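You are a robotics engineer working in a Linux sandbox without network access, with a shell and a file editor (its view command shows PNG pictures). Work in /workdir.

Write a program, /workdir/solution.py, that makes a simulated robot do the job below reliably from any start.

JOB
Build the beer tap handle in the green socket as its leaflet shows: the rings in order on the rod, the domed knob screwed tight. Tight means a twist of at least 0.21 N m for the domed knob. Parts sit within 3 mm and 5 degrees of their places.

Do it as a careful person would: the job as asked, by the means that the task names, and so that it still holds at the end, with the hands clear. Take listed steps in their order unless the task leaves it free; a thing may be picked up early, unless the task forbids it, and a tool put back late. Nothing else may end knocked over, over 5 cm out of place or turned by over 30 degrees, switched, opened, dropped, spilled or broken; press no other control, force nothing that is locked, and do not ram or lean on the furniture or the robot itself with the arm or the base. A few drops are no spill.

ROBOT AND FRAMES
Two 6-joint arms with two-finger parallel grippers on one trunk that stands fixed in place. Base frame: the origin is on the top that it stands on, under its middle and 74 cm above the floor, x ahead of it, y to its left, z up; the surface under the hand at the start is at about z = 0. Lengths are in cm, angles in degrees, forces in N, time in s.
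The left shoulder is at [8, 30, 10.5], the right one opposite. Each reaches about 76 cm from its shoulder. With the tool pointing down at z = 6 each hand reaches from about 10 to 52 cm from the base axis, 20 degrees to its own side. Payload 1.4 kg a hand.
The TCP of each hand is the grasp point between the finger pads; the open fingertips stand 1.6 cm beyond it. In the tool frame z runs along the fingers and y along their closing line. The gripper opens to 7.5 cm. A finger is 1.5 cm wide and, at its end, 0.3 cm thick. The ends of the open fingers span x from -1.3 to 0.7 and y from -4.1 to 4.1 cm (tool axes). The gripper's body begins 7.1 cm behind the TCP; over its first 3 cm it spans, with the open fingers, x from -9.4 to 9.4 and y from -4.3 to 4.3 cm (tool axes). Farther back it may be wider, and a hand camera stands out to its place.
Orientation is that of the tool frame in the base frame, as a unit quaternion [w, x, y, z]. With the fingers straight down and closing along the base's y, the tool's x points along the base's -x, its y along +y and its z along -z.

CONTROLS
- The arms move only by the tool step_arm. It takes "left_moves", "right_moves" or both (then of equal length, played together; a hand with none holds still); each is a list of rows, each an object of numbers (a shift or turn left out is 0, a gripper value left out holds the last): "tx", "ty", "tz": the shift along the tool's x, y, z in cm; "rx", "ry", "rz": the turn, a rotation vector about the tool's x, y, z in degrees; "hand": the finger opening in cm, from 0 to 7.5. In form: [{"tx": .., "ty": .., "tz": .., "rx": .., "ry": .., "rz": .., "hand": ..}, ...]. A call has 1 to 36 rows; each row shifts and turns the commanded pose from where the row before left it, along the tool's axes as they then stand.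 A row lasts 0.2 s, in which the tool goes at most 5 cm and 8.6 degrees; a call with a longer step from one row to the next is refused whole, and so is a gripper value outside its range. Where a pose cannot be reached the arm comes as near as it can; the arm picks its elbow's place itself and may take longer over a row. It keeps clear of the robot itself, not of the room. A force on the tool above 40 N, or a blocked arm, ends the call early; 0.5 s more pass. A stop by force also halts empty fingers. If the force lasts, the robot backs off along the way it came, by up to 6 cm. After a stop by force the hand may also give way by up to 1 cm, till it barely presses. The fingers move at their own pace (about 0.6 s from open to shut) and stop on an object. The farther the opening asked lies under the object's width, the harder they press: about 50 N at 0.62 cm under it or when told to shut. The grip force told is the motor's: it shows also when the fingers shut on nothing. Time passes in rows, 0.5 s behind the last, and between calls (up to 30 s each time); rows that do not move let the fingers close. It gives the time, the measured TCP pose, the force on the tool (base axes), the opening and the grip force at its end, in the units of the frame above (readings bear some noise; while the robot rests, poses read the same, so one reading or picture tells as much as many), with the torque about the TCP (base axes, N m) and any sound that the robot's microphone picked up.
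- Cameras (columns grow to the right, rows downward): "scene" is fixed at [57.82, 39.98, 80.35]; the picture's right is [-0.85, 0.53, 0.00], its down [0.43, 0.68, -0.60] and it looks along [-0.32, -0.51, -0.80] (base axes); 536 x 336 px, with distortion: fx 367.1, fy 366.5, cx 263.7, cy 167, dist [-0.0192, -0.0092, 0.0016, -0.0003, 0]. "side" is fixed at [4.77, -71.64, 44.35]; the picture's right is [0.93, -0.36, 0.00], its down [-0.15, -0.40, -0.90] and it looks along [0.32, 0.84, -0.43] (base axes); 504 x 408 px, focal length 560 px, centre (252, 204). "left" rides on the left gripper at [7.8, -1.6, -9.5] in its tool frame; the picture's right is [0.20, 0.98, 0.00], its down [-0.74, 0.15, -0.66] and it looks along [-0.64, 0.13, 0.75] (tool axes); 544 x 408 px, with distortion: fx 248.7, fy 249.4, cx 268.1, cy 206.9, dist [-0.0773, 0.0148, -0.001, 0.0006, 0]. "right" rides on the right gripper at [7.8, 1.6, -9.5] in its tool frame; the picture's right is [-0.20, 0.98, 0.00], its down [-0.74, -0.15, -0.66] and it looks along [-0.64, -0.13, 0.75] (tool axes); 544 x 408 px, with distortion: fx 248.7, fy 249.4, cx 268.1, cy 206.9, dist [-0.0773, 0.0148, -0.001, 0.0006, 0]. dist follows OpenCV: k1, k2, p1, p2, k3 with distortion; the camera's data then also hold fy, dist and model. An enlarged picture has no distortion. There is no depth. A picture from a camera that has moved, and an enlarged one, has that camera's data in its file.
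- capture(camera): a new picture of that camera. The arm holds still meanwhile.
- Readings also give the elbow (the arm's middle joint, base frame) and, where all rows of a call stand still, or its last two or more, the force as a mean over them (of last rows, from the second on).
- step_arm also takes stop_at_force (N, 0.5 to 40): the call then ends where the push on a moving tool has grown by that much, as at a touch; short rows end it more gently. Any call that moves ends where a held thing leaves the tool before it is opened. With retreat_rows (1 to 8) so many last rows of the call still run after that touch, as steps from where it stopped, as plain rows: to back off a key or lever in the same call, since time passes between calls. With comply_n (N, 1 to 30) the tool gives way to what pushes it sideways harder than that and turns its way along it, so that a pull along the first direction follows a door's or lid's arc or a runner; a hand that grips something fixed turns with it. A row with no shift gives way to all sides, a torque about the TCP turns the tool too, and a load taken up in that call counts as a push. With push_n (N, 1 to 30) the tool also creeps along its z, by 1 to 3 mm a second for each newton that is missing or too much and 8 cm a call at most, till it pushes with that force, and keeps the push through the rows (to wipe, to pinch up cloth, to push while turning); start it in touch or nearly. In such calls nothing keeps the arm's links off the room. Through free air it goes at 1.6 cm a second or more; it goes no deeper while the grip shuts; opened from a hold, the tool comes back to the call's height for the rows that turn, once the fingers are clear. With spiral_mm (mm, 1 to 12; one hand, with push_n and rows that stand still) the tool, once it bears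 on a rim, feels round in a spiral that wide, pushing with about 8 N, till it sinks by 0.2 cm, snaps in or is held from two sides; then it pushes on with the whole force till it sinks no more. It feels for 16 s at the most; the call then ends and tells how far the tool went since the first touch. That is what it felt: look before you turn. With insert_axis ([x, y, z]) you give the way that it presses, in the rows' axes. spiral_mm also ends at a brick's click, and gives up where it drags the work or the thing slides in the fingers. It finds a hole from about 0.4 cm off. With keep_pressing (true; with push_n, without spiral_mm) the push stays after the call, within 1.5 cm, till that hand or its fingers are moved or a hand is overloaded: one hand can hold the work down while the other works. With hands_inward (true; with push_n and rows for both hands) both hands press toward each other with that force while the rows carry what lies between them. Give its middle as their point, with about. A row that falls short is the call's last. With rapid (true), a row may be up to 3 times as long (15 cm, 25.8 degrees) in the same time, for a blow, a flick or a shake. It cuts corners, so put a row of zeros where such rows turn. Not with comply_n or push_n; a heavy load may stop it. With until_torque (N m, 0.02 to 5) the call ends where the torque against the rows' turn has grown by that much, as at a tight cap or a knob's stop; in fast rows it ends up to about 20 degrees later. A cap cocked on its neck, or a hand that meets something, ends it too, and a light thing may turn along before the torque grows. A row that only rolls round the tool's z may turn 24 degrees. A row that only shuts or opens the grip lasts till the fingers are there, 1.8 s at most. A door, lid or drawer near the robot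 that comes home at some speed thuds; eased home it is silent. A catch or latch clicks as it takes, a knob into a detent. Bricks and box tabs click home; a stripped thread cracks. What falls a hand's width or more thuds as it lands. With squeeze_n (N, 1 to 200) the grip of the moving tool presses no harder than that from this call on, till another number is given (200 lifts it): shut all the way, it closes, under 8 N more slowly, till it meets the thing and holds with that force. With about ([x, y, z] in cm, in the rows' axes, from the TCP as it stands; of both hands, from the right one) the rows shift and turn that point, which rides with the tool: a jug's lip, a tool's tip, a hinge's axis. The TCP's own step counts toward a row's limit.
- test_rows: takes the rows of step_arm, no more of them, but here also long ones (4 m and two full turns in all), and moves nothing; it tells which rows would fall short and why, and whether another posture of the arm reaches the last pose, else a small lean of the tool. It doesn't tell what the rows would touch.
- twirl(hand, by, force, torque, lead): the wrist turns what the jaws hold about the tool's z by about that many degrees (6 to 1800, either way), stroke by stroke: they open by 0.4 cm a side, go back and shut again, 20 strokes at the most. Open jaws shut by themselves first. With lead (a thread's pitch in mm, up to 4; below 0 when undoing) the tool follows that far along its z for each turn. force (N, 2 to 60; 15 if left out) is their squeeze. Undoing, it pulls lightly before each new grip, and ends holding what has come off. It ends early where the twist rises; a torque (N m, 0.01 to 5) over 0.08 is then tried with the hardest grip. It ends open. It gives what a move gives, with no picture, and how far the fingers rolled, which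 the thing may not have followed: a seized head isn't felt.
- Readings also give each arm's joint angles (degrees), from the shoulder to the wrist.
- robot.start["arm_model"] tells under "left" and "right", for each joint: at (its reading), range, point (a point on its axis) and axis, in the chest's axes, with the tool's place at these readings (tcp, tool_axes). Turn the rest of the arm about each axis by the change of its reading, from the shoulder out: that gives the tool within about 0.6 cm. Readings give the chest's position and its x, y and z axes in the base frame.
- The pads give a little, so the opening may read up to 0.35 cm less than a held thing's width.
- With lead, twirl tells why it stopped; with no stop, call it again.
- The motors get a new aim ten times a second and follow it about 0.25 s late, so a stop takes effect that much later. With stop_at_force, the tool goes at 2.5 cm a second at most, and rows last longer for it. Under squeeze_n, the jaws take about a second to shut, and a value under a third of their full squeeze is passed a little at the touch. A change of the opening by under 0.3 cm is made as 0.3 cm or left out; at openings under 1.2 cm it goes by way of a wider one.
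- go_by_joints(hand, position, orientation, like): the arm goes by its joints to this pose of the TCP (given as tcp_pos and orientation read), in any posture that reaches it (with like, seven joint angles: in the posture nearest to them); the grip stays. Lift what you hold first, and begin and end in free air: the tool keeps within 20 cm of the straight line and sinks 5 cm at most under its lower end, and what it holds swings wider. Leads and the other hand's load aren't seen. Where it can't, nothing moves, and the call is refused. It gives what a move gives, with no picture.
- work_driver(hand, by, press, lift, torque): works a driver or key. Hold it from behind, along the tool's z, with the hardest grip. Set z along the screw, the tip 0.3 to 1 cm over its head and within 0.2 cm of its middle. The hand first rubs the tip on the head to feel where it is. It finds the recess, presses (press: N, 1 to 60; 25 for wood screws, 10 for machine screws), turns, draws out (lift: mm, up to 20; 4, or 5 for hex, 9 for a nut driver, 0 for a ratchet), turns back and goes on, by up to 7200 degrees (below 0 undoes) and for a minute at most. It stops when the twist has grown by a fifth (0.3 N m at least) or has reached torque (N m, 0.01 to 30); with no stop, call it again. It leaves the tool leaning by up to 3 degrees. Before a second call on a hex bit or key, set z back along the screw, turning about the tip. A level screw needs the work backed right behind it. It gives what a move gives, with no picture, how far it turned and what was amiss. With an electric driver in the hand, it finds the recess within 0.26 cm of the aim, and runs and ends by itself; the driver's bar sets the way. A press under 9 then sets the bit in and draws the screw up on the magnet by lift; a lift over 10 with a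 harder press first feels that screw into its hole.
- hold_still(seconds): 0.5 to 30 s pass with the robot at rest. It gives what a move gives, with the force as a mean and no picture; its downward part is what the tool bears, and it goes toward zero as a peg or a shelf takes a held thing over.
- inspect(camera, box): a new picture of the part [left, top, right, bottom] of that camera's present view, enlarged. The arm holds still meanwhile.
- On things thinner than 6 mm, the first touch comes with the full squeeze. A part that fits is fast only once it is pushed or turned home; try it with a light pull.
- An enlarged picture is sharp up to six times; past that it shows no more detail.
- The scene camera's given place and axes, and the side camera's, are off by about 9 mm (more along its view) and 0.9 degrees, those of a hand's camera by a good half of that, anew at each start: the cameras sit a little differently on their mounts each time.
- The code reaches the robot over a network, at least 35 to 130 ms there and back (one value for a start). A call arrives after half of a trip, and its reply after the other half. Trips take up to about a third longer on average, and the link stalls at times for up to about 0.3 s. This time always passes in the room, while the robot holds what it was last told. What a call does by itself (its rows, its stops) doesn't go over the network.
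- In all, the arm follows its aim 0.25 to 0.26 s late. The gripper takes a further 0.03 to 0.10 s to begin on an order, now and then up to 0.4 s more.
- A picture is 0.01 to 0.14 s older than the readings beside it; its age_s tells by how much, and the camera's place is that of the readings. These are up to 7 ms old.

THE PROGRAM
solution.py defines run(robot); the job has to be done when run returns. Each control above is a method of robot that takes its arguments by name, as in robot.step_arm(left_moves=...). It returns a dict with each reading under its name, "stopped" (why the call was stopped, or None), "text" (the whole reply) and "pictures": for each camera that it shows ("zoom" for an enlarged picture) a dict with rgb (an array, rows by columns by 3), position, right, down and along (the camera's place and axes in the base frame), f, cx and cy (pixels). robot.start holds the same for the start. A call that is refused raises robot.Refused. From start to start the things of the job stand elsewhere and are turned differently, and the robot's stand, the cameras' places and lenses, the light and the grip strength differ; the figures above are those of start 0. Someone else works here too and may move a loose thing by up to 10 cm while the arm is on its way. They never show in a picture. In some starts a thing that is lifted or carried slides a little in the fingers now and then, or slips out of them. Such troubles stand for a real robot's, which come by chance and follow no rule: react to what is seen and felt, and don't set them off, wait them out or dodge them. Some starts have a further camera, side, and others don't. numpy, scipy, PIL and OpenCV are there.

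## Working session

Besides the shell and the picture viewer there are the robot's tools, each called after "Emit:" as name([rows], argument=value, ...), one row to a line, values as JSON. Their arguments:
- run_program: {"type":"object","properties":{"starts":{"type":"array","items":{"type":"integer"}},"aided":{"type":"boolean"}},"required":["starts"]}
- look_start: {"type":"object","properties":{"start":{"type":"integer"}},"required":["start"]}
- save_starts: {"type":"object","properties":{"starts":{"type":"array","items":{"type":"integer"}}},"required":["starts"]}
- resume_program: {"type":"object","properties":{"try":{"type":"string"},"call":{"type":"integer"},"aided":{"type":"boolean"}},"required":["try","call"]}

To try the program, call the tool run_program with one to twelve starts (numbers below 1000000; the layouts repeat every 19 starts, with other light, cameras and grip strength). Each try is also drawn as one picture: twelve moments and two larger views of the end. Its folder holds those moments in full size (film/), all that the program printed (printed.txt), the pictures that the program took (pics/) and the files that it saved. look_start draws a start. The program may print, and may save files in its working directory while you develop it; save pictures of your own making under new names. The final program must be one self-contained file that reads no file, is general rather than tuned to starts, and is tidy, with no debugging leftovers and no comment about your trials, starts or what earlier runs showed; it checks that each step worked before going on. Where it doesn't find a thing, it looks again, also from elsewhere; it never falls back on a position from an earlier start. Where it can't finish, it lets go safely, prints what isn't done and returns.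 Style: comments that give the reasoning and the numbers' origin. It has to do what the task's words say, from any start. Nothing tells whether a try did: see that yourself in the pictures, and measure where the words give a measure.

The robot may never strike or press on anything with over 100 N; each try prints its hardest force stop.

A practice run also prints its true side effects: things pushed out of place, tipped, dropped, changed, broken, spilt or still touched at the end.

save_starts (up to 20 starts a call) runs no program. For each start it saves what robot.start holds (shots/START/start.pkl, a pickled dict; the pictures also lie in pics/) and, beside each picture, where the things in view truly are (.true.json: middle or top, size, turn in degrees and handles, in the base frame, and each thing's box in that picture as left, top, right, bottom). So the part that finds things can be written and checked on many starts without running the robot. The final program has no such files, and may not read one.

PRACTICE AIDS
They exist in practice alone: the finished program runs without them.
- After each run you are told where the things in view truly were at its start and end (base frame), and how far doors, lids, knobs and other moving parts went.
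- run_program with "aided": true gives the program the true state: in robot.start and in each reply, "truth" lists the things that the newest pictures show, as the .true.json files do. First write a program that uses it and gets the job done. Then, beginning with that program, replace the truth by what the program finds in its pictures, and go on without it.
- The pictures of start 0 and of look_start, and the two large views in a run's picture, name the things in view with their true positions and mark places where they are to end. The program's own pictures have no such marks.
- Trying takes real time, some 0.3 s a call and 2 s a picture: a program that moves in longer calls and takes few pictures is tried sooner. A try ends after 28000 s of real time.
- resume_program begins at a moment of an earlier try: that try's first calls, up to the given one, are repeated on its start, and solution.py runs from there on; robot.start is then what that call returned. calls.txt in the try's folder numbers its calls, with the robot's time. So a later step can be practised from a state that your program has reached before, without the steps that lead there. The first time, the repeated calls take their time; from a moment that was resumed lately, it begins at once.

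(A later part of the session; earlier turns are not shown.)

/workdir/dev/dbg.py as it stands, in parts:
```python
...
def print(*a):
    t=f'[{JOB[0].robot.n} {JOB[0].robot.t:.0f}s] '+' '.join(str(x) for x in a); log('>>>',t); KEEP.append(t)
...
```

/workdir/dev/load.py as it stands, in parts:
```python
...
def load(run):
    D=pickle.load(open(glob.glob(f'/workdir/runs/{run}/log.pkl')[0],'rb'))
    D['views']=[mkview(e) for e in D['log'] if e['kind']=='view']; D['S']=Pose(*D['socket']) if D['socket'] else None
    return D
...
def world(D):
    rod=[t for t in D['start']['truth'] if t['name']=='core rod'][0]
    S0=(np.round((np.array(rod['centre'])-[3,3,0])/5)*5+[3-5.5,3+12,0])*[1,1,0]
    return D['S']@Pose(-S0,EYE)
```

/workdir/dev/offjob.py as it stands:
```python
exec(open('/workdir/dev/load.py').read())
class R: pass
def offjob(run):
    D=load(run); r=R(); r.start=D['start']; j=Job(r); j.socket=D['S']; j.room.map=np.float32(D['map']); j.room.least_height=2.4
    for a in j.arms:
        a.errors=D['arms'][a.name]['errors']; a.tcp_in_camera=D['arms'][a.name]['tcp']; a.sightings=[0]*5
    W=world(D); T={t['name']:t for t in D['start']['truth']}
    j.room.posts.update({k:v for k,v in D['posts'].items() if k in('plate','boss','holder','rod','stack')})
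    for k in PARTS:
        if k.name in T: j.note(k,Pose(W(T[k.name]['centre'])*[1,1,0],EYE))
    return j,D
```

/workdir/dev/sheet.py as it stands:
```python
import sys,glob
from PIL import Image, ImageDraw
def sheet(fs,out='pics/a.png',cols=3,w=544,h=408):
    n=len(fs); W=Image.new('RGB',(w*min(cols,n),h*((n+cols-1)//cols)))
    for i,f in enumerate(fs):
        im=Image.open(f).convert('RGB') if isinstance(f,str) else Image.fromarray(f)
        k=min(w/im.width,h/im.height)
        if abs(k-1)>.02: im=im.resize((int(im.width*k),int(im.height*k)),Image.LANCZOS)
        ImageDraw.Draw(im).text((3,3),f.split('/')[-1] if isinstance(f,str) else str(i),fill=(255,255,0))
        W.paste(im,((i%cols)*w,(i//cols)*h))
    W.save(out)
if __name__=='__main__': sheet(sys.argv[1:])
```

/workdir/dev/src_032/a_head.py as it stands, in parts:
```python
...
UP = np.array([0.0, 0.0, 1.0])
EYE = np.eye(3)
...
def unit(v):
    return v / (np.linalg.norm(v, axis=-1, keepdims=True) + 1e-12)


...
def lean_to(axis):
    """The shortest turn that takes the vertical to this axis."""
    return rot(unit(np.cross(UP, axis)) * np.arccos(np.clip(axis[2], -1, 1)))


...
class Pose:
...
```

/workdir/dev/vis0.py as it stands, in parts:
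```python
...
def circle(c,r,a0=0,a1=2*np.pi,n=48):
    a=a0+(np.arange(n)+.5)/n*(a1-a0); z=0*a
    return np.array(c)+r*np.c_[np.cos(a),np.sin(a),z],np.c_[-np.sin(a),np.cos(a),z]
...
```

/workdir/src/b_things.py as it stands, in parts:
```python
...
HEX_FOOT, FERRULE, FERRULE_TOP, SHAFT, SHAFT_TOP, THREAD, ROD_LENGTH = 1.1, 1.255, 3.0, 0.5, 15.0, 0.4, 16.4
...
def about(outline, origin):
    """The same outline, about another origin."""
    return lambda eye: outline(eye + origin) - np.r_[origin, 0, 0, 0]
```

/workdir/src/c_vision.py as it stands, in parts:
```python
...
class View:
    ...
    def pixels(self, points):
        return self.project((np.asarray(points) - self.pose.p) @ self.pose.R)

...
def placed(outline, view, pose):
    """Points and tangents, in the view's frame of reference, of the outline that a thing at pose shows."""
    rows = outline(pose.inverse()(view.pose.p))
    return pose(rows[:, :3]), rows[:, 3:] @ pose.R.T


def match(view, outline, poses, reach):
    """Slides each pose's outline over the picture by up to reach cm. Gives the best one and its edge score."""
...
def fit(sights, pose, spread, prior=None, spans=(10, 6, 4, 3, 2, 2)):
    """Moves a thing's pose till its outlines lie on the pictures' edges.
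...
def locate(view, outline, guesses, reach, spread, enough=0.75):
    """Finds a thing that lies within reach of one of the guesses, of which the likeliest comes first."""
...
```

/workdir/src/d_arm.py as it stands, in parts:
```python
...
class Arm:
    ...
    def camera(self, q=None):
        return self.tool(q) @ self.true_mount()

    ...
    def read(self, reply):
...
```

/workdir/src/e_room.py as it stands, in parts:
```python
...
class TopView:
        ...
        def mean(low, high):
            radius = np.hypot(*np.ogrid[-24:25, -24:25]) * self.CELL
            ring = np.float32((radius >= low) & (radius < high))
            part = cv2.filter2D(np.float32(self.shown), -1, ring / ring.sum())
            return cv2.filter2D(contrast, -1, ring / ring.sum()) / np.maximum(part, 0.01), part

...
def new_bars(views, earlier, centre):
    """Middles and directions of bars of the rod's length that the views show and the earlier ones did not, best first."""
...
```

```bash
cd /workdir && sed -n 330,600p src/g_job.py; cat dev/exp16.py dev/show.py dev/w.sh dev/ed.py
```

```text
    def grasp_plans(self, kind, foot):
        """Arms, headings and tilts to take the part with, best first. The right arm at the working tilt is preferred."""
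        yaw, merit = self.grasp_plan(self.right, kind, foot, TILT)
        if merit > 2.6:
            yield self.right, yaw, TILT
        plans = []
        for arm, tilt in itertools.product(filter(Arm.ready, self.arms), (-28, -20, -10, 0, 10, TILT, 35, 42)):
            yaw, merit = self.grasp_plan(arm, kind, foot, tilt)
            if merit > 0:
                plans.append((merit + 0.7 * (arm is self.right and tilt == TILT) - abs(tilt - 15) / 100, arm, yaw, tilt))
        for plan in sorted(plans, key=lambda plan: -plan[0]):
            yield plan[1:]

    def fetch(self, kind):
        """Gets the part into the right hand at the working tilt, by way of a better spot if need be."""
        for _ in range(5):
            foot = self.place_of(kind).p
            arm, yaw, tilt = self.approach(kind, foot)
            view = arm.look(foot + kind.box(2.0))          # it may have been moved since it was last seen
            pose, score = self.recognise(view, kind, foot + kind.height / 2 * UP, 1.5)
            self.forget(kind)
            if score > 0.5:
                self.note(kind, pose)
                if np.linalg.norm((pose.p - foot)[:2]) < 1.0:
                    grip = self.pick(arm, kind, yaw, tilt)
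                    if arm is self.right and tilt == TILT:
                        return grip
                    self.put_down(arm, kind, grip)
        raise Trouble(f"the {kind.name} keeps changing its place")

    def approach(self, kind, foot):
        """Hovers over the part by the best plan that has a free way, and gives that plan."""
        for arm, yaw, tilt in self.grasp_plans(kind, foot):
            hover, grasp = (hold(foot + (GRASP_HEIGHT + rise) * UP, yaw, tilt) for rise in (HOVER, 0))
            self.use(arm)
            arm.grip(opening(kind))
            if arm.may_pass([hover, grasp]) and self.reach(arm, hover):
                return arm, yaw, tilt
        self.forget(kind)
        raise Trouble(f"no free grasp on the {kind.name}")

    def pick(self, arm, kind, yaw, tilt):
        """Takes the part off the table and gives its pose in the tool's axes."""
        # A ring that narrows upward is only safe by its lowest rim. So the fingertips press on the table, their
        # lowest corners square to the ring's middle, and squeeze no harder than it takes to drag them shut.
        tapers = kind.bore and kind.wall[-1][0] < kind.wall[0][0]
        corner = aim(0, tilt) @ [np.interp(tilt, [-20, 20], [-0.75, 0.5]), 0, 1.6]
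        foot = self.things[kind].p
        above = hold(foot + (GRASP_HEIGHT + 0.5) * UP, yaw, tilt, corner[0] - 0.14 if tapers else None)
        arm.glide(above, 1.0)
        arm.settle(above, 0.07, 4)
        sunk = self.sink(arm, above, 0.5, 1.8 if tapers else 0.5, 0.3, 0.45)
        for lag in (0.7, 0.85, 1.0, 1.15) if tapers else ():
            if arm.force[2] < 10.5:
                arm.glide(above.shifted(-(sunk + lag) * UP), free=False)
        grip = arm.tool().inverse() @ Pose(foot, spin(yaw))
        self.forget(kind)
        for squeeze in (12, 17, 24) if tapers else (40,):
            if arm.width > 2 * kind.radius + 0.05:
                arm.grip(0, squeeze)
        self.held, self.threaded = (arm, kind, grip), None
        arm.glide(above.shifted((HOVER - 0.3) * UP), 1.0)
        return self.in_hand(arm, kind, grip, arm.look((arm.tool() @ grip)(kind.box(0.8))))

    def in_hand(self, arm, kind, grip, view):
        """The held part's pose in the tool's axes, which was last known to be grip. It may have swung or tipped."""
        view.hidden[:] = 0
        expected = arm.tool() @ grip
        guesses = [expected.turned(rot(arm.tool().R[:, 1] * swing) @ rot(expected.R[:, 0] * tip), expected(0.8 * UP))
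                   for tip, swing in np.radians(grid([0, -9, 9], [0, -7, 7, -14, 14, -21, 21]))]
        pose, share = locate(view, kind.outline, guesses, 1.0, [0.2, 0.1, 0.15, 0.03, 0.08, 0.001])
        self.trace("in hand", kind.name, view, kind.outline, pose, share)
        if share < 0.55 or arm.width < 1.4 * kind.radius:
            raise Trouble(f"the {kind.name} is not seen in the fingers")
        grip = arm.tool().inverse() @ pose
        arm.load, self.held = grip(kind.corners(8)), (arm, kind, grip)
        return grip

    def put_down(self, arm, kind, grip):
        """Sets the held part on a free spot where the right hand can take it easily."""
        spots = CELLS[np.linalg.norm(CELLS - self.right.chain.points[0], axis=1) > 23]     # nearer, the arm is in its own way
        free = np.minimum(self.room.distance(spots, ["table"]), 8) - 0.08 * np.linalg.norm(spots - arm.tool().p, axis=1)
        for spot in spots[np.argsort(-free - self.random.uniform(0, 0.5, len(free)))[:150]] * [1, 1, 0]:
            def poses(yaw):
                return [Pose(spot + z * UP, spin(yaw)) @ grip.inverse() for z in (HOVER, 0.6)]
            if self.grasp_plan(self.right, kind, spot, TILT)[1] > 3.8:
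                yaw, merit = self.best_heading(arm, poses, opening(kind), ["table"])
                hover, low = poses(yaw)
                if merit > 3 and self.reach(arm, hover):
                    self.examine(arm, spot + UP)           # someone may have put a part there
                    if self.room.distance(spot[None] + UP, ["table"])[0] > kind.radius + 1:
                        break
        else:
            raise Trouble(f"no free spot for the {kind.name}")
        arm.glide(low, 1.0)
        self.sink(arm, low, 0.3, 1.8, 0.3, 0.45)
        if kind is ROD:
            self.note_rod(Pose(spot, EYE))
        else:
            self.note(kind, Pose(spot, EYE))
        self.let_go(arm, max(opening(kind), 4.5))

    # -- the rings

    def over_tip(self, kind, grip, yaw):
        """Brings the held part 4 mm over the rod's tip, both measured in one picture. Gives the tool's pose there."""
        arm, tip = self.right, Pose(self.socket.p + TIP_HEIGHT * UP, spin(yaw))
        self.go(arm, tip.shifted(2.2 * UP) @ grip.inverse())       # from 2 cm up, the part does not hide the tip
        view = arm.look(np.vstack([(arm.tool() @ grip)(kind.box(0.4)), tip(rectangle(1, -3))]))
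        grip = self.in_hand(arm, kind, grip, view)
        outline = functools.partial(tip_outline, bare=min(4.0, TIP_HEIGHT - self.stack_top - 0.3))
        seen, share = locate(view, outline, [tip], 0.5, [0.1, 0.15, 0.03, 0.005, 0.005, 0.001])
        self.trace("tip", kind.name, view, outline, seen, share)
        return Pose((seen if share > 0.5 else tip).p + 0.4 * UP, tip.R) @ grip.inverse()

    def put_on(self, kind, yaw, depth, enough):
        """Lowers the held part over the rod's tip by depth, or at least by enough. Gives the pose it began from."""
        arm = self.right
        for attempt in range(5):
            top = self.over_tip(kind, self.held[2], yaw)
            top = top.shifted(self.random.normal(0, 0.04 * min(attempt, 2), 3) * [1, 1, 0])
            arm.glide(top, 0.6)
            arm.settle(top)
            if self.work_in(arm, top, depth, 0.35) > enough:
                self.threaded = kind
                return top
            arm.glide(top.shifted(1.8 * UP), 0.6)
        raise Trouble(f"the {kind.name} does not go onto the rod")

    def on_rod(self, grip, heights, swings=(0,)):
        """The best heading for holding a part on the rod at these heights, and its merit."""
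        def poses(yaw):
            return [Pose(self.socket.p + z * UP, spin(yaw + s)) @ grip.inverse() for z in heights for s in swings]
        return self.best_heading(self.right, poses, 5.8, ["rod", "stack"])

    def grip_on_rod(self, kind, yaw, squeeze):
        """Takes hold of the part that hangs on the rod, coming in level. Gives its pose in the tool's axes."""
        arm, part = self.right, Pose(self.socket.p + self.hanging * UP, spin(yaw))
        grasp = part @ hold(GRASP_HEIGHT * UP, 0)
        arm.grip(opening(kind))
        self.go(arm, part @ hold(GRASP_HEIGHT * UP, 0, behind=6))
        arm.glide(grasp, 1.0)
        arm.settle(grasp, 0.08, 3)
        self.held, self.hanging = (arm, kind, arm.tool().inverse() @ part), None
        arm.grip(0, squeeze)
        return self.held[2]

    def thread(self, kind):
        arm, loose = self.right, self.hanging is None
        lowest = max(self.stack_top, TIP_HEIGHT - 8.8)             # its seat, or where the rod's tip nears the palm
        height = TIP_HEIGHT + 0.4 if loose else self.hanging
        grip = self.fetch(kind) if loose else hold(GRASP_HEIGHT * UP, 0).inverse()
        yaw, merit = self.on_rod(grip, (height + 1.8, lowest))
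        if merit < 0:
            raise Trouble(f"the {kind.name} cannot be held over the rod")
        depth = min(2.6, max(height - lowest, 0.5))                # past the shoulder under the thread, where it may catch
        if loose:
            top = self.put_on(kind, yaw, depth, 1.0)               # 6 mm of rod in its bore hold it captive
        else:
            self.grip_on_rod(kind, yaw, 12)
            top = arm.tool()
            arm.shake()
            self.work_in(arm, top, depth, 0.35)
        if top.p[2] - arm.tool().p[2] > depth - 0.3:
            self.sink(arm, top, depth, max(height - lowest, depth), 1.2, 0.8)
        self.let_go(arm, opening(kind))                            # it slides the rest of the way

    def sits(self, kind):
        """Whether the part shows on top of the stack, which it then counts to. Notes if it hangs higher on the rod."""
        self.hanging = None
        if kind in self.things:
            return False
        seats = [Pose(self.socket.p + z * UP, EYE) for z in np.arange(self.stack_top, TIP_HEIGHT, 0.7)]
        for glance, _ in enumerate(self.glances(np.vstack([seats[0](kind.box(0)), seats[-1](kind.box(0))]))):
            tried, fits = seats if glance else seats[:1], []
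            view = self.right.look(np.vstack([seat(kind.box(1.0)) for seat in tried]))
            for seat in tried:
                pose, _ = locate(view, kind.outline, [seat], 0.4, [0.1, 0.1, 0.3, 0.01, 0.01, 0.001])
                points, tangents = placed(kind.outline, view, pose)
                upper = points[:, 2] > pose.p[2] + kind.height / 5          # the stack alone would show the lower rim
                fits.append((on_edge(view, pose, *view.edges(*view.normals(points[upper], tangents[upper]), 3)).mean(), pose))
            share, pose = max(fits, key=lambda entry: entry[0])
            self.trace("sits", kind.name, view, kind.outline, pose, share)
            if share > (0.46 if kind is self.threaded else 0.62):       # the leaflet behind has outlines of its own
                self.hanging = pose.p[2]
                if pose.p[2] < self.stack_top + 0.35:
                    break
        else:
            return False
        if kind is KNOB and self.twist < TORQUE_AIM:
            return False
        self.stack_top, self.hanging = self.stack_top + kind.height, None
        self.room.posts["stack"] = (*self.socket.p[:2], 2.1, self.stack_top)
        self.loose.remove(kind)
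        return True

    # -- the knob

    def screw_on(self, kind):
        """Turns the knob stroke by stroke. The hand leans, so a stroke swings all of it round the rod."""
        arm, loose = self.right, self.hanging is None
        grip = self.fetch(kind) if loose else hold(GRASP_HEIGHT * UP, 0).inverse()
        for swing in (55, 45, 35, 25):
            middle, merit = self.on_rod(grip, (KNOB_START + 0.5, self.stack_top), (-swing, 0, swing))
            if merit > 2.5:
                break
        if loose:
            height, top = KNOB_START, self.put_on(kind, middle, 1.5, TIP_HEIGHT + 0.4 - KNOB_START - 0.2)
            grip = self.held[2]
        else:
            height, grip, top = self.hanging, self.grip_on_rod(kind, middle, 15), arm.tool()
        axis, turned_from, self.twist = (top @ grip).p * [1, 1, 0], middle, 0.0

        def turn(start, end, z, free):
            poses = [Pose(axis + z * UP, spin(yaw)) @ grip.inverse() for yaw in np.linspace(start, end, int(abs(end - start) / 6) + 2)[1:]]
            postures, slack = arm.solve(np.array([pose.p for pose in poses]), np.array([pose.R for pose in poses]), arm.q)
            if slack.min() < 0:
                raise Trouble("the wrist cannot make the stroke")
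            arm.follow(postures, free)
            return poses[-1]

        for _ in range(int(11 * 180 / swing)):             # it takes about six turns
            if height > self.stack_top + PITCH / 2:        # running down, in a light grip that slips at the seat
                turn(turned_from, middle - swing, height - 0.35, False)
                self.idle_torques.append(arm.torque[2])
                height -= PITCH * (turned_from - middle + swing) / 360
                self.trace_knob(height, arm.torque[2])
            else:
                height = self.stack_top
                for yaw in np.arange(turned_from, middle - swing + 1, -5):
                    turn(yaw, yaw - 5, height - 0.2, False)
                    self.twist = arm.torque[2] - np.median(self.idle_torques[:12] or 0.1)
                    self.trace_knob(height, self.twist)
                    if self.twist > TORQUE_AIM:
                        print(f"The knob is tight: {self.twist:.2f} N m, where {TIGHT} are asked.")
                        return self.let_go(arm, opening(kind))
            arm.glide(arm.tool(), free=False)
            arm.grip(opening(kind))
            self.held, turned_from = None, middle + swing
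            arm.settle(turn(middle - swing, turned_from, height, True), 0.08, 2)
            arm.grip(0, 15 if height > self.stack_top + PITCH / 2 else 45)
            if arm.width < 1.4 * kind.radius:
                raise Trouble("the knob is no longer on the rod")
        raise Trouble("the knob does not get tight")

    def trace_knob(self, *args):
        pass


def run(robot):
    job = Job(robot)
    try:
        job.build()
        print("The tap handle is built.")
    except Trouble as trouble:
        print(f"Giving up: {trouble}. Not done: {', '.join(kind.name for kind in job.undone)}.")
        job.recover(for_good=True)
    for arm in job.arms:
        try:
            job.park(arm)
        except Trouble as trouble:
            print(f"While parking: {trouble}.")
exec(open('/workdir/dev/exp14.py').read().split('def run(')[0])
def run(robot):
    j,name=setup(robot); a=j.right; rng=np.random.default_rng(int(name.split('start')[1])+int(open('/workdir/dev/seed').read()))
    D=pickle.load(open(f'/workdir/runs/{name}/log.pkl','rb'))
    for e in D['log']:
        if e['wide'] and e['arm']=='right' and e['n']<int(open('/workdir/dev/call').read()):
            v=View(dict(rgb=e['rgb'],position=e['pose'][0],right=e['pose'][1][:,0],down=e['pose'][1][:,1],along=e['pose'][1][:,2],f=e['f'][0],fy=e['f'][1],cx=e['c'][0]+.5,cy=e['c'][1]+.5,dist=e['dist']))
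            v.hidden=np.unpackbits(e['hidden'])[:v.hidden.size].reshape(v.hidden.shape); v.q=e['q']; v.pose=a.camera(v.q); j.pictures[a].append(v)
    j.room.posts['rod']=(*j.holder.p[:2],1,3)
    try:
      for cycle in range(int(open('/workdir/dev/cycles').read())):
        if name.endswith('103') and cycle==0: base=j.holder.p; j.held=None; a.grip(6.5); now=a.tool(); a.glide(now.shifted(2*UP-6*spin(heading(now.R))[:,0]),2)
        else:
            grip=j.held[2]; base=(j.holder.p if rng.random()<.6 else j.socket.p)+np.r_[rng.normal(0,1.,2),0]
            d=rng.uniform(0,360); L=rot(spin(d)[:,0]*.17)
            def poses(y): return [Pose(base+3.5*UP,L@spin(y-heading(grip.inverse().R)))@grip.inverse()]
            y,m=j.best_heading(a,poses,5,['rod','holder','boss']); j.go(a,poses(y)[0],['rod','holder','boss','table'])
            a.grip(7.5); j.held=None; a.load=a.load[:0]; now=a.tool(); a.glide(now.shifted(2*UP-6*spin(heading(now.R))[:,0]),2.5); j.robot.hold_still(seconds=3)
        j.last_seen[ROD]=base; j.rod=None; j.room.posts['rod']=(*base[:2],3,17)
        for tr in range(3):
            try:
                if j.rod is None: j.find_dropped_rod()
                t=TRUTH['core rod']; print('cycle',cycle,'found lean %.0f/%d'%(j.rod.lean(),t['tilt']),'err',j.rod(8.2*UP)-W(j)(t['centre']),'dir %.0f'%np.degrees(np.arctan2(*j.rod.R[1::-1,2])))
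                if j.rod.lean()>20: j.stand_rod_up()
                j.take_rod(); j.raise_rod(); print('   in hand'); break
            except Trouble as e: print('   TROUBLE',e,TRUTH['core rod']['tilt']); j.recover()
        if not j.held: break
    except Exception: KEEP.append(traceback.format_exc()[-500:])
    dump(j); _print('\n'.join(KEEP))
# usage: show.py run:view ... ; draws fits
import sys
exec(open('/workdir/dev/load.py').read())
ims=[]; cache={}
for a in sys.argv[1:]:
    run,i=a.split(':'); run=run.replace('_','_start')
    D=cache.setdefault(run,None) or load(run); cache[run]=D
    v=D['views'][int(i)]; im=np.uint8(np.clip(255*(v.rgb/255.)**0.65,0,255))
    for f in v.e.get('fits',[]): im=draw(v,f[2],im)
    cv2.putText(im,a,(4,16),0,.55,(255,255,0),1)
    ims.append(cv2.resize(im,(544,408)))
while len(ims)%3: ims.append(0*ims[0])
im=np.vstack([np.hstack(ims[i:i+3]) for i in range(0,len(ims),3)])
cv2.imwrite('/workdir/pics/a.png',im[...,::-1])
echo 032_start$1 > /workdir/dev/which; echo $2 > /workdir/dev/call; echo ${3:-3} > /workdir/dev/cycles; echo ${4:-0} > /workdir/dev/seed
def sub(p,old,new):
    s=open(p).read(); assert s.count(old)>=1,(p,old[:60]); open(p,'w').write(s.replace(old,new))
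def between(p,a,b,new):
    s=open(p).read(); i=s.index(a); j=s.index(b,i) if b else len(s); open(p,'w').write(s[:i]+new+s[j:])
A,B,C,D,E,F,G=['/workdir/src/'+n+'.py' for n in('a_head','b_things','c_vision','d_arm','e_room','f_find','g_job')]
```

```bash
cd /workdir && python3 dev/show.py 041_103:32 041_103:33 041_103:34 041_103:35 041_103:36 041_103:37 && cat dev/load.py dev/t54.py
```

```text
import glob,pickle,sys,time
sys.path.insert(0,'/workdir/dev')
from sheet import sheet
for f in sorted(glob.glob('/workdir/src/[ac]_*.py'))+sorted(glob.glob('/workdir/src/[bdefg]_*.py')): exec(compile(open(f).read(),f,'exec'))
np.set_printoptions(precision=2,suppress=True,linewidth=170)
def mkview(e):
    v=View(dict(rgb=e['rgb'],position=e['pose'][0],right=e['pose'][1][:,0],down=e['pose'][1][:,1],along=e['pose'][1][:,2],f=e['f'][0],fy=e['f'][1],cx=e['c'][0]+.5,cy=e['c'][1]+.5,dist=e['dist']))
    v.hidden=np.unpackbits(e['hidden'])[:v.hidden.size].reshape(v.hidden.shape); v.q=e['q']; v.e=e; return v
def load(run):
    D=pickle.load(open(glob.glob(f'/workdir/runs/{run}/log.pkl')[0],'rb'))
    D['views']=[mkview(e) for e in D['log'] if e['kind']=='view']; D['S']=Pose(*D['socket']) if D['socket'] else None
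    return D
def draw(v,P,im=None,col=(0,255,255)):
    im=v.rgb.copy() if im is None else im
    for u in v.pixels(P):
        if 0<=u[0]<im.shape[1]-1 and 0<=u[1]<im.shape[0]-1: im[int(round(u[1])),int(round(u[0]))]=col
    return im
def pfit(curves,x0,sig,spans=(10,8,6,4,3,2,2)):
    x=np.array(x0,float); xp=x.copy(); sig=np.array(sig,float)
    pix=lambda x:np.vstack([v.pixels(r[:,:3]) for v,r in curves(x)])
    for span in spans:
        N=[];G=[];W=[]
        for v,r in curves(x):
            uv,n=v.normals(r[:,:3],r[:,3:]); g,w=v.edges(uv,n,span); N.append(n);G.append(g);W.append(w)
        N=np.vstack(N);G=np.concatenate(G);W=np.concatenate(W); u0=pix(x)
        J=np.array([((pix(x+np.eye(len(x))[i]*1e-5)-u0)*N).sum(1)/1e-5 for i in range(len(x))]).T; d=np.zeros(len(x))
        for it in range(8):
            w=W/(1+((J@d-G)/max(.5,span/4))**2)**2; H=J.T@(J*w[:,None])+np.diag(1/sig**2); d=np.linalg.solve(H,J.T@(w*G)-(x-xp)/sig**2)
        x=x+d
    return x,np.mean((np.abs(J@d-G)<1)&(W>.2)),np.sqrt(np.diag(np.linalg.inv(H)))
def world(D):
    rod=[t for t in D['start']['truth'] if t['name']=='core rod'][0]
    S0=(np.round((np.array(rod['centre'])-[3,3,0])/5)*5+[3-5.5,3+12,0])*[1,1,0]
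    return D['S']@Pose(-S0,EYE)
exec(open('/workdir/dev/offjob.py').read())
import os
def nb(views, earlier, centre, mode, k, room):
    def seen(pictures, points): return map(np.array, zip(*[view.bars(points) for view in pictures]))
    def one(pics,points,directions,drop):
        normals, clear, shown=seen(pics,points); w=clear * np.exp(-((normals * directions).sum(-1) / 0.15) ** 2)
        return np.sort(w,0)[:len(w)-drop].sum(0)/(shown.sum(0)+k)
    def support(points, directions): return one(views,points,directions,mode)-one(earlier,points,directions,0 if mode<2 else 1) - 5 * (points[..., 2] < -0.5)-(.2*(room.distance(points,['table',*room.posts])<-.5) if room else 0)
    cells = centre + grid(*[np.arange(-18, 18, 0.5)] * 2, np.arange(0.7, 14, 0.5)).reshape(72, -1, 3)
    normals, clear, _ = seen(views, cells)
    directions = np.linalg.eigh(np.einsum("v...,v...i,v...j->...ij", clear, normals, normals))[1][..., 0]
    best = np.argsort(-support(cells, directions).ravel())[:6000]
    directions = directions.reshape(-1, 1, 3)[best]
    lines = cells.reshape(-1, 1, 3)[best] + np.arange(-16, 16.1, 0.5)[:, None] * directions
    scores = ndimage.uniform_filter1d(support(lines, directions), int(ROD_LENGTH / 0.5), 1, mode="constant")
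    middles, scores = lines[np.arange(len(best)), scores.argmax(1)], scores.max(1)
    scores[middles[:,2]-8.2*np.abs(directions[:,0,2])>4.5]=0
    for _ in range(6):
        i=scores.argmax(); middle, direction = middles[i], directions[i, 0]; s=scores[i]
        scores[np.linalg.norm(np.cross(middles - middle, direction), axis=1) < 1.5] = -9
        yield middle, direction, s
SETS=[]
for run in sorted(glob.glob('runs/03[3-6]_*')+glob.glob('runs/04*')):
    run=run[5:]; D=load(run); j,D0=offjob('032_'+run[4:]); old=[v for v in D0['views'] if v.e['wide'] and v.e['arm']=='right' and v.e['n']<80][:14]
    for v in old: v.pose=j.right.camera(v.q)
    groups=[[]]
    for v in D['views']:
        if v.e['wide']: groups[-1].append(v)
        elif groups[-1]: groups.append([])
    for V in groups:
        if len(V)>=5:
            tr=world(D0)(V[-1].e['truth']['core rod']['centre']); c=V[0].e.get('base',np.r_[D['posts']['holder'][:2],0])
            SETS.append((run,V,old,c,tr,j.room))
for mode,k,rm in eval(sys.argv[1]):
    out=[]
    for run,V,old,c,tr,room in SETS:
        L=list(nb(V,old,c,mode,k,room if rm else None)); good=[np.linalg.norm(np.cross(m-tr,d))<1 and np.linalg.norm(m-tr)<3.3 for m,d,s in L]
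        bad=[s for m,d,s in L if np.linalg.norm(np.cross(m-tr,d))>3.5]
        out.append('%s:%.2f/%.2f'%(good.index(True),L[good.index(True)][2],max(bad,default=0)) if any(good) else '-')
    print(mode,k,rm,*out)
```

View /workdir/pics/a.png

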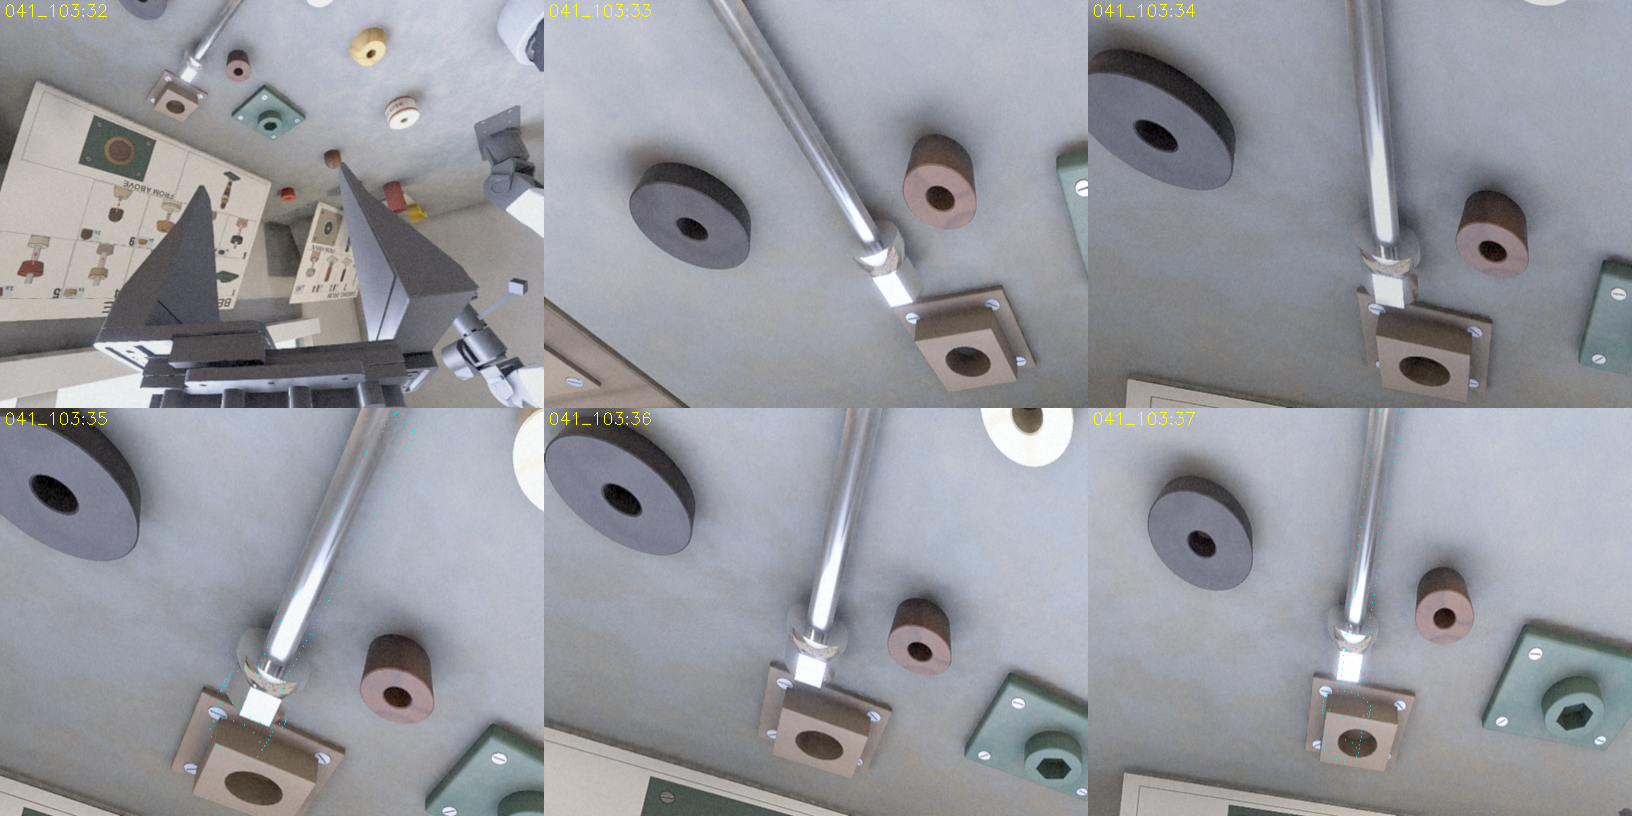

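```bash
cd /workdir && cat dev/offjob.py && cat > dev/t55.py <<'E'
exec(open('/workdir/dev/offjob.py').read())
run='041_start103'; D=load(run); j,D0=offjob('032_start103'); Wd=world(D0)
V=D['views']
t=V[35].e['truth']['core rod']; print(t)
old=[v for v in D0['views'] if v.e['wide'] and v.e['arm']=='right' and v.e['n']<80][:14]
for v in old: v.pose=j.right.camera(v.q)
groups=[[]]
for i,v in enumerate(V):
    if v.e['wide']: groups[-1].append(i)
    elif groups[-1]: groups.append([])
print(groups)
tr=Wd(t['centre']); print('true',tr)
c=np.r_[D['posts']['holder'][:2],0]; print(c)
for g in groups[1:4]:
    for m,d in itertools.islice(new_bars([V[i] for i in g],old,c),4): print(g[0],m,d,m-tr)
E
python3 dev/t55.py; python3 dev/show.py $(for i in 22 23 24 25 26 27 28 29 30; do echo 041_103:$i; done)
```

```text
exec(open('/workdir/dev/load.py').read())
class R: pass
def offjob(run):
    D=load(run); r=R(); r.start=D['start']; j=Job(r); j.socket=D['S']; j.room.map=np.float32(D['map']); j.room.least_height=2.4
    for a in j.arms:
        a.errors=D['arms'][a.name]['errors']; a.tcp_in_camera=D['arms'][a.name]['tcp']; a.sightings=[0]*5
    W=world(D); T={t['name']:t for t in D['start']['truth']}
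    j.room.posts.update({k:v for k,v in D['posts'].items() if k in('plate','boss','holder','rod','stack')})
    for k in PARTS:
        if k.name in T: j.note(k,Pose(W(T[k.name]['centre'])*[1,1,0],EYE))
    return j,D
{'name': 'core rod', 'centre': [25.2, -23.5, 0.9], 'size': [2.5, 2.5, 16.4], 'yaw': -91.0, 'tilt': 94, 'foot_top_z': [-1.3, 3.2]}
[[2, 3, 4, 5, 6, 7, 8, 9, 10, 11, 12, 13], [22, 23, 24, 25, 26, 27, 28, 29, 30, 31, 32], [52, 53, 54, 55, 56, 57, 58, 59, 60, 61, 62, 63], [86, 87, 88, 89, 90, 91, 92, 93, 94], []]
true [ 26.69 -24.91   0.9 ]
[ 39.61 -23.18   0.  ]
22 [ 32.6  -24.78   1.57] [ 1.   -0.01  0.05] [5.91 0.13 0.67]
22 [ 32.5  -24.53   3.11] [0.97 0.04 0.23] [5.81 0.38 2.21]
22 [ 36.77 -23.14   8.79] [-0.79  0.12  0.6 ] [10.07  1.76  7.89]
22 [ 47.94 -23.2    0.96] [ 0.07  1.   -0.05] [21.25  1.71  0.06]
52 [ 31.61 -24.64   1.25] [1.   0.02 0.03] [4.91 0.26 0.35]
52 [ 26.88 -24.63   4.88] [ 0.73 -0.05 -0.68] [0.19 0.28 3.98]
52 [ 54.93 -26.25   4.06] [-0.88  0.01  0.48] [28.24 -1.35  3.16]
52 [ 37.61 -40.1    3.84] [ 1.   -0.01 -0.02] [ 10.92 -15.2    2.94]
86 [ 47.12 -23.68   1.68] [-0. -1.  0.] [20.43  1.23  0.78]
86 [ 32.11 -24.66   1.25] [1.   0.02 0.05] [5.41 0.25 0.35]
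86 [ 44.4  -23.67   4.03] [ 0.04 -1.   -0.02] [17.71  1.24  3.13]
86 [ 37.61 -24.68   5.7 ] [ 0.62  0.48 -0.62] [10.92  0.23  4.8 ]
```

View /workdir/pics/a.png

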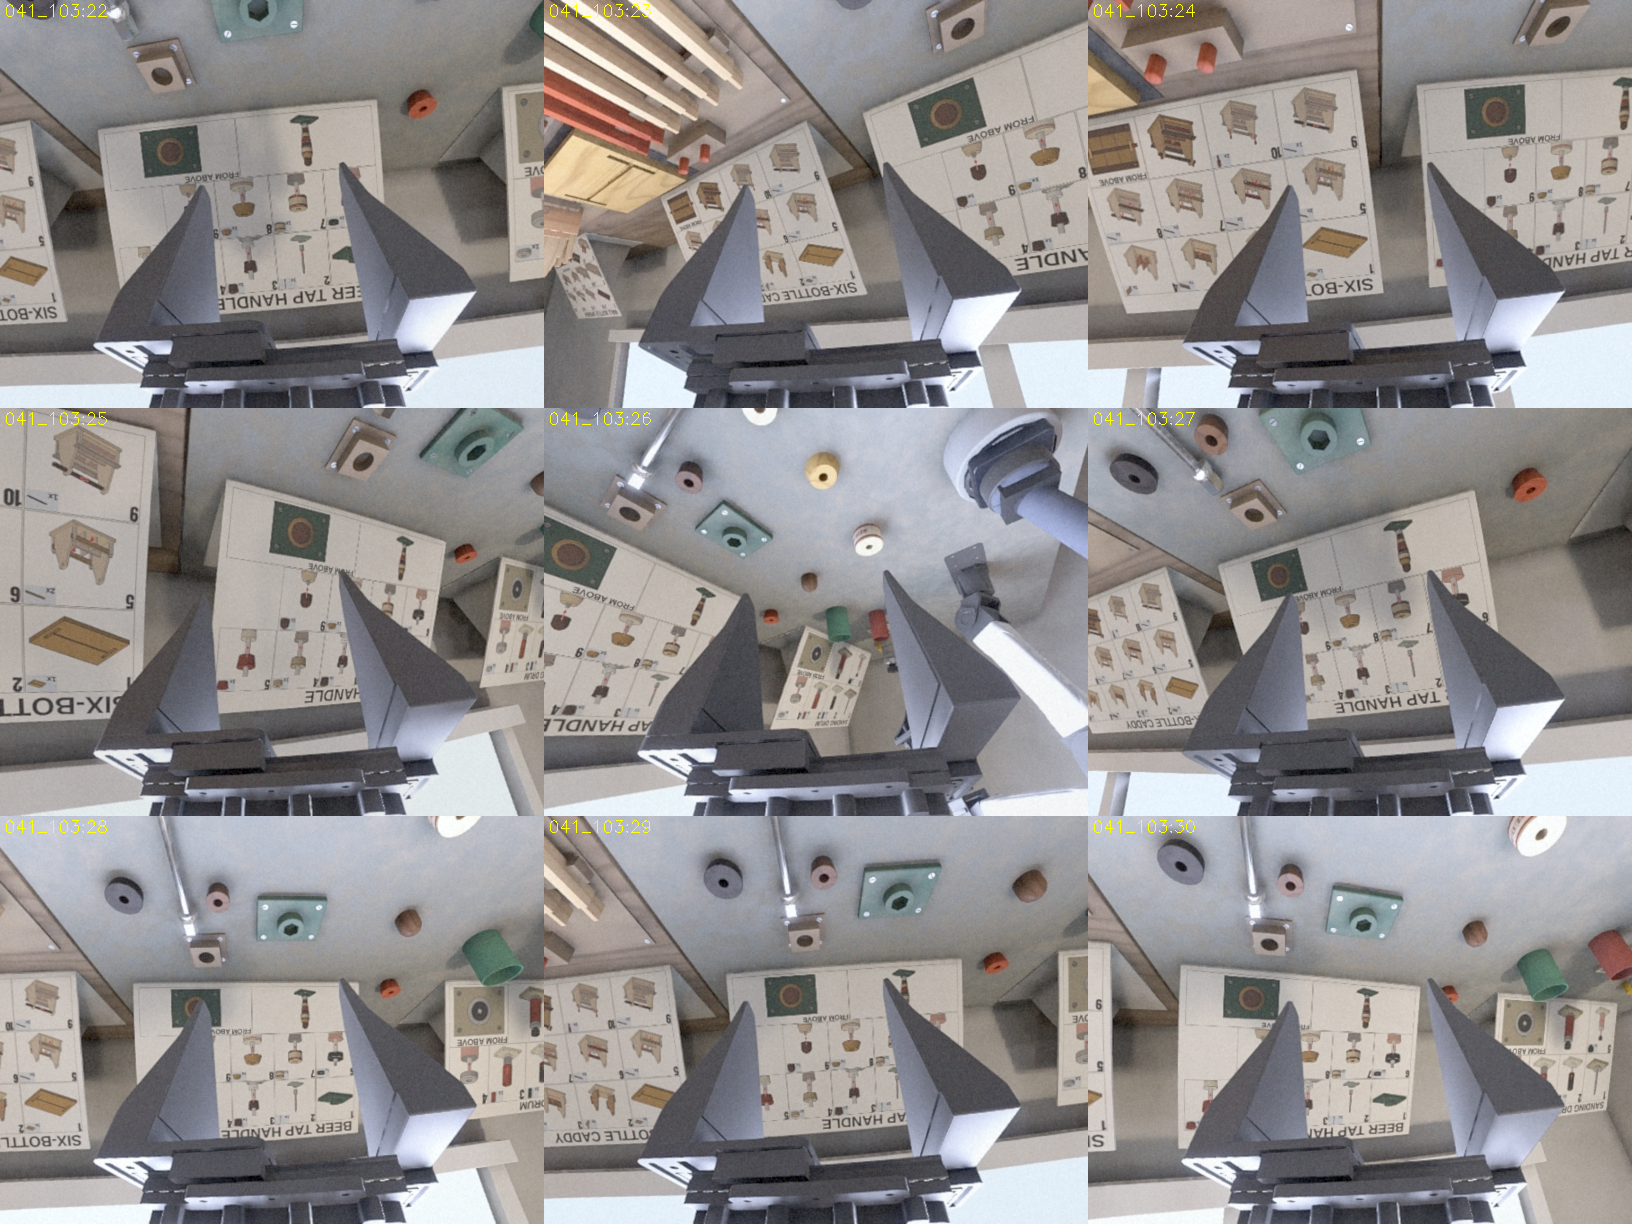

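```bash
cd /workdir && cat > dev/t56.py <<'E'
exec(open('/workdir/dev/offjob.py').read())
run='041_start103'; D=load(run); j,D0=offjob('032_start103'); Wd=world(D0)
V=D['views']; tr=Wd(V[35].e['truth']['core rod']['centre'])
def study(views,outline,guesses,reach):
    middle=ROD_LENGTH/2*UP
    outline, guesses = about(outline, middle), [guess @ Pose(middle, EYE) for guess in guesses]
    out=[]
    for start in views:
        pose, sc = match(start, outline, guesses, reach)
        p0=pose.p
        pose, _ = fit([(view, outline) for view in views], pose, [0.3, 0.3, 0.2, 0.03, 0.03, 0.001])
        shares = [locate(view, outline, [pose], 0.6, [0.3, 0.3, 0.2, 0.01, 0.01, 0.001])[1] for view in views]
        print('   %.2f'%sc,p0-tr,pose.p-tr,pose.R[:,2],np.array(shares)); out.append((np.mean(shares),pose))
    return max(out,key=lambda e:e[0]),outline
ims=[]
for ids,m,d in (((33,34,35),np.array([32.6,-24.78,1.57]),unit(np.array([1,-.01,.05]))),((64,65,66,67),np.array([31.61,-24.64,1.25]),unit(np.array([1,.02,.03]))),((99,100,101,102),np.array([32.11,-24.66,1.25]),unit(np.array([1,.02,.05])))):
    guesses = [Pose(m + (shift - ROD_LENGTH / 2) * axis, lean_to(axis)) for axis in (d, -d) for shift in sorted(np.arange(-7, 7.1, 0.5), key=abs)]
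    (s,pose),o=study([V[i] for i in ids],fallen_outline,guesses,0.7); print(ids,s)
    for i in ids[:3]:
        v=V[i]; im=v.rgb.copy()
        for u in v.pixels(placed(o,v,pose)[0]): cv2.circle(im,tuple(int(round(a)) for a in u),1,(255,0,0),-1)
        ims.append(cv2.resize(im,(544,408)))
cv2.imwrite('pics/a.png',np.vstack([np.hstack(ims[i:i+3]) for i in range(0,9,3)])[...,::-1])
E
python3 dev/t56.py
```

```text
   0.34 [0.11 0.34 0.15] [0.22 0.29 0.  ] [-1.    0.01 -0.02] [0.73 0.45 0.32]
   0.33 [0.08 0.24 0.12] [0.18 0.18 0.21] [-1.    0.01  0.02] [0.67 0.59 0.35]
   0.27 [0.08 0.08 0.13] [ 0.23  0.04 -0.06] [-1.   -0.01 -0.02] [0.74 0.64 0.59]
(33, 34, 35) 0.6578435621339912
   0.26 [5.39 0.57 0.02] [5.38 0.59 0.08] [-1.   -0.03 -0.03] [0.4  0.38 0.49 0.45]
   0.45 [0.09 0.13 0.03] [ 0.11  0.07 -0.09] [-1.   -0.01 -0.02] [0.3  0.82 0.41 0.54]
   0.29 [ 0.24 -0.04  0.04] [ 0.32 -0.05 -0.28] [-1.   -0.02 -0.04] [0.65 0.84 0.46 0.65]
   0.29 [ 0.12 -0.08 -0.06] [ 0.21 -0.07 -0.31] [-1.   -0.03 -0.04] [0.69 0.84 0.5  0.69]
(64, 65, 66, 67) 0.6793276426363261
   0.33 [ 0.54  0.22 -0.1 ] [ 0.63  0.17 -0.13] [-1.   -0.02 -0.05] [0.63 0.72 0.44 0.64]
   0.39 [ 0.18  0.14 -0.09] [ 0.07  0.16 -0.17] [-1.   -0.02 -0.05] [0.61 0.67 0.48 0.66]
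   0.28 [ 0.51  0.32 -0.14] [ 0.49  0.33 -0.17] [-1.   -0.02 -0.06] [0.65 0.69 0.43 0.65]
   0.29 [4.63 0.34 0.1 ] [4.64 0.38 0.24] [-1.   -0.02 -0.04] [0.47 0.49 0.4  0.39]
(99, 100, 101, 102) 0.6088901394113974
```

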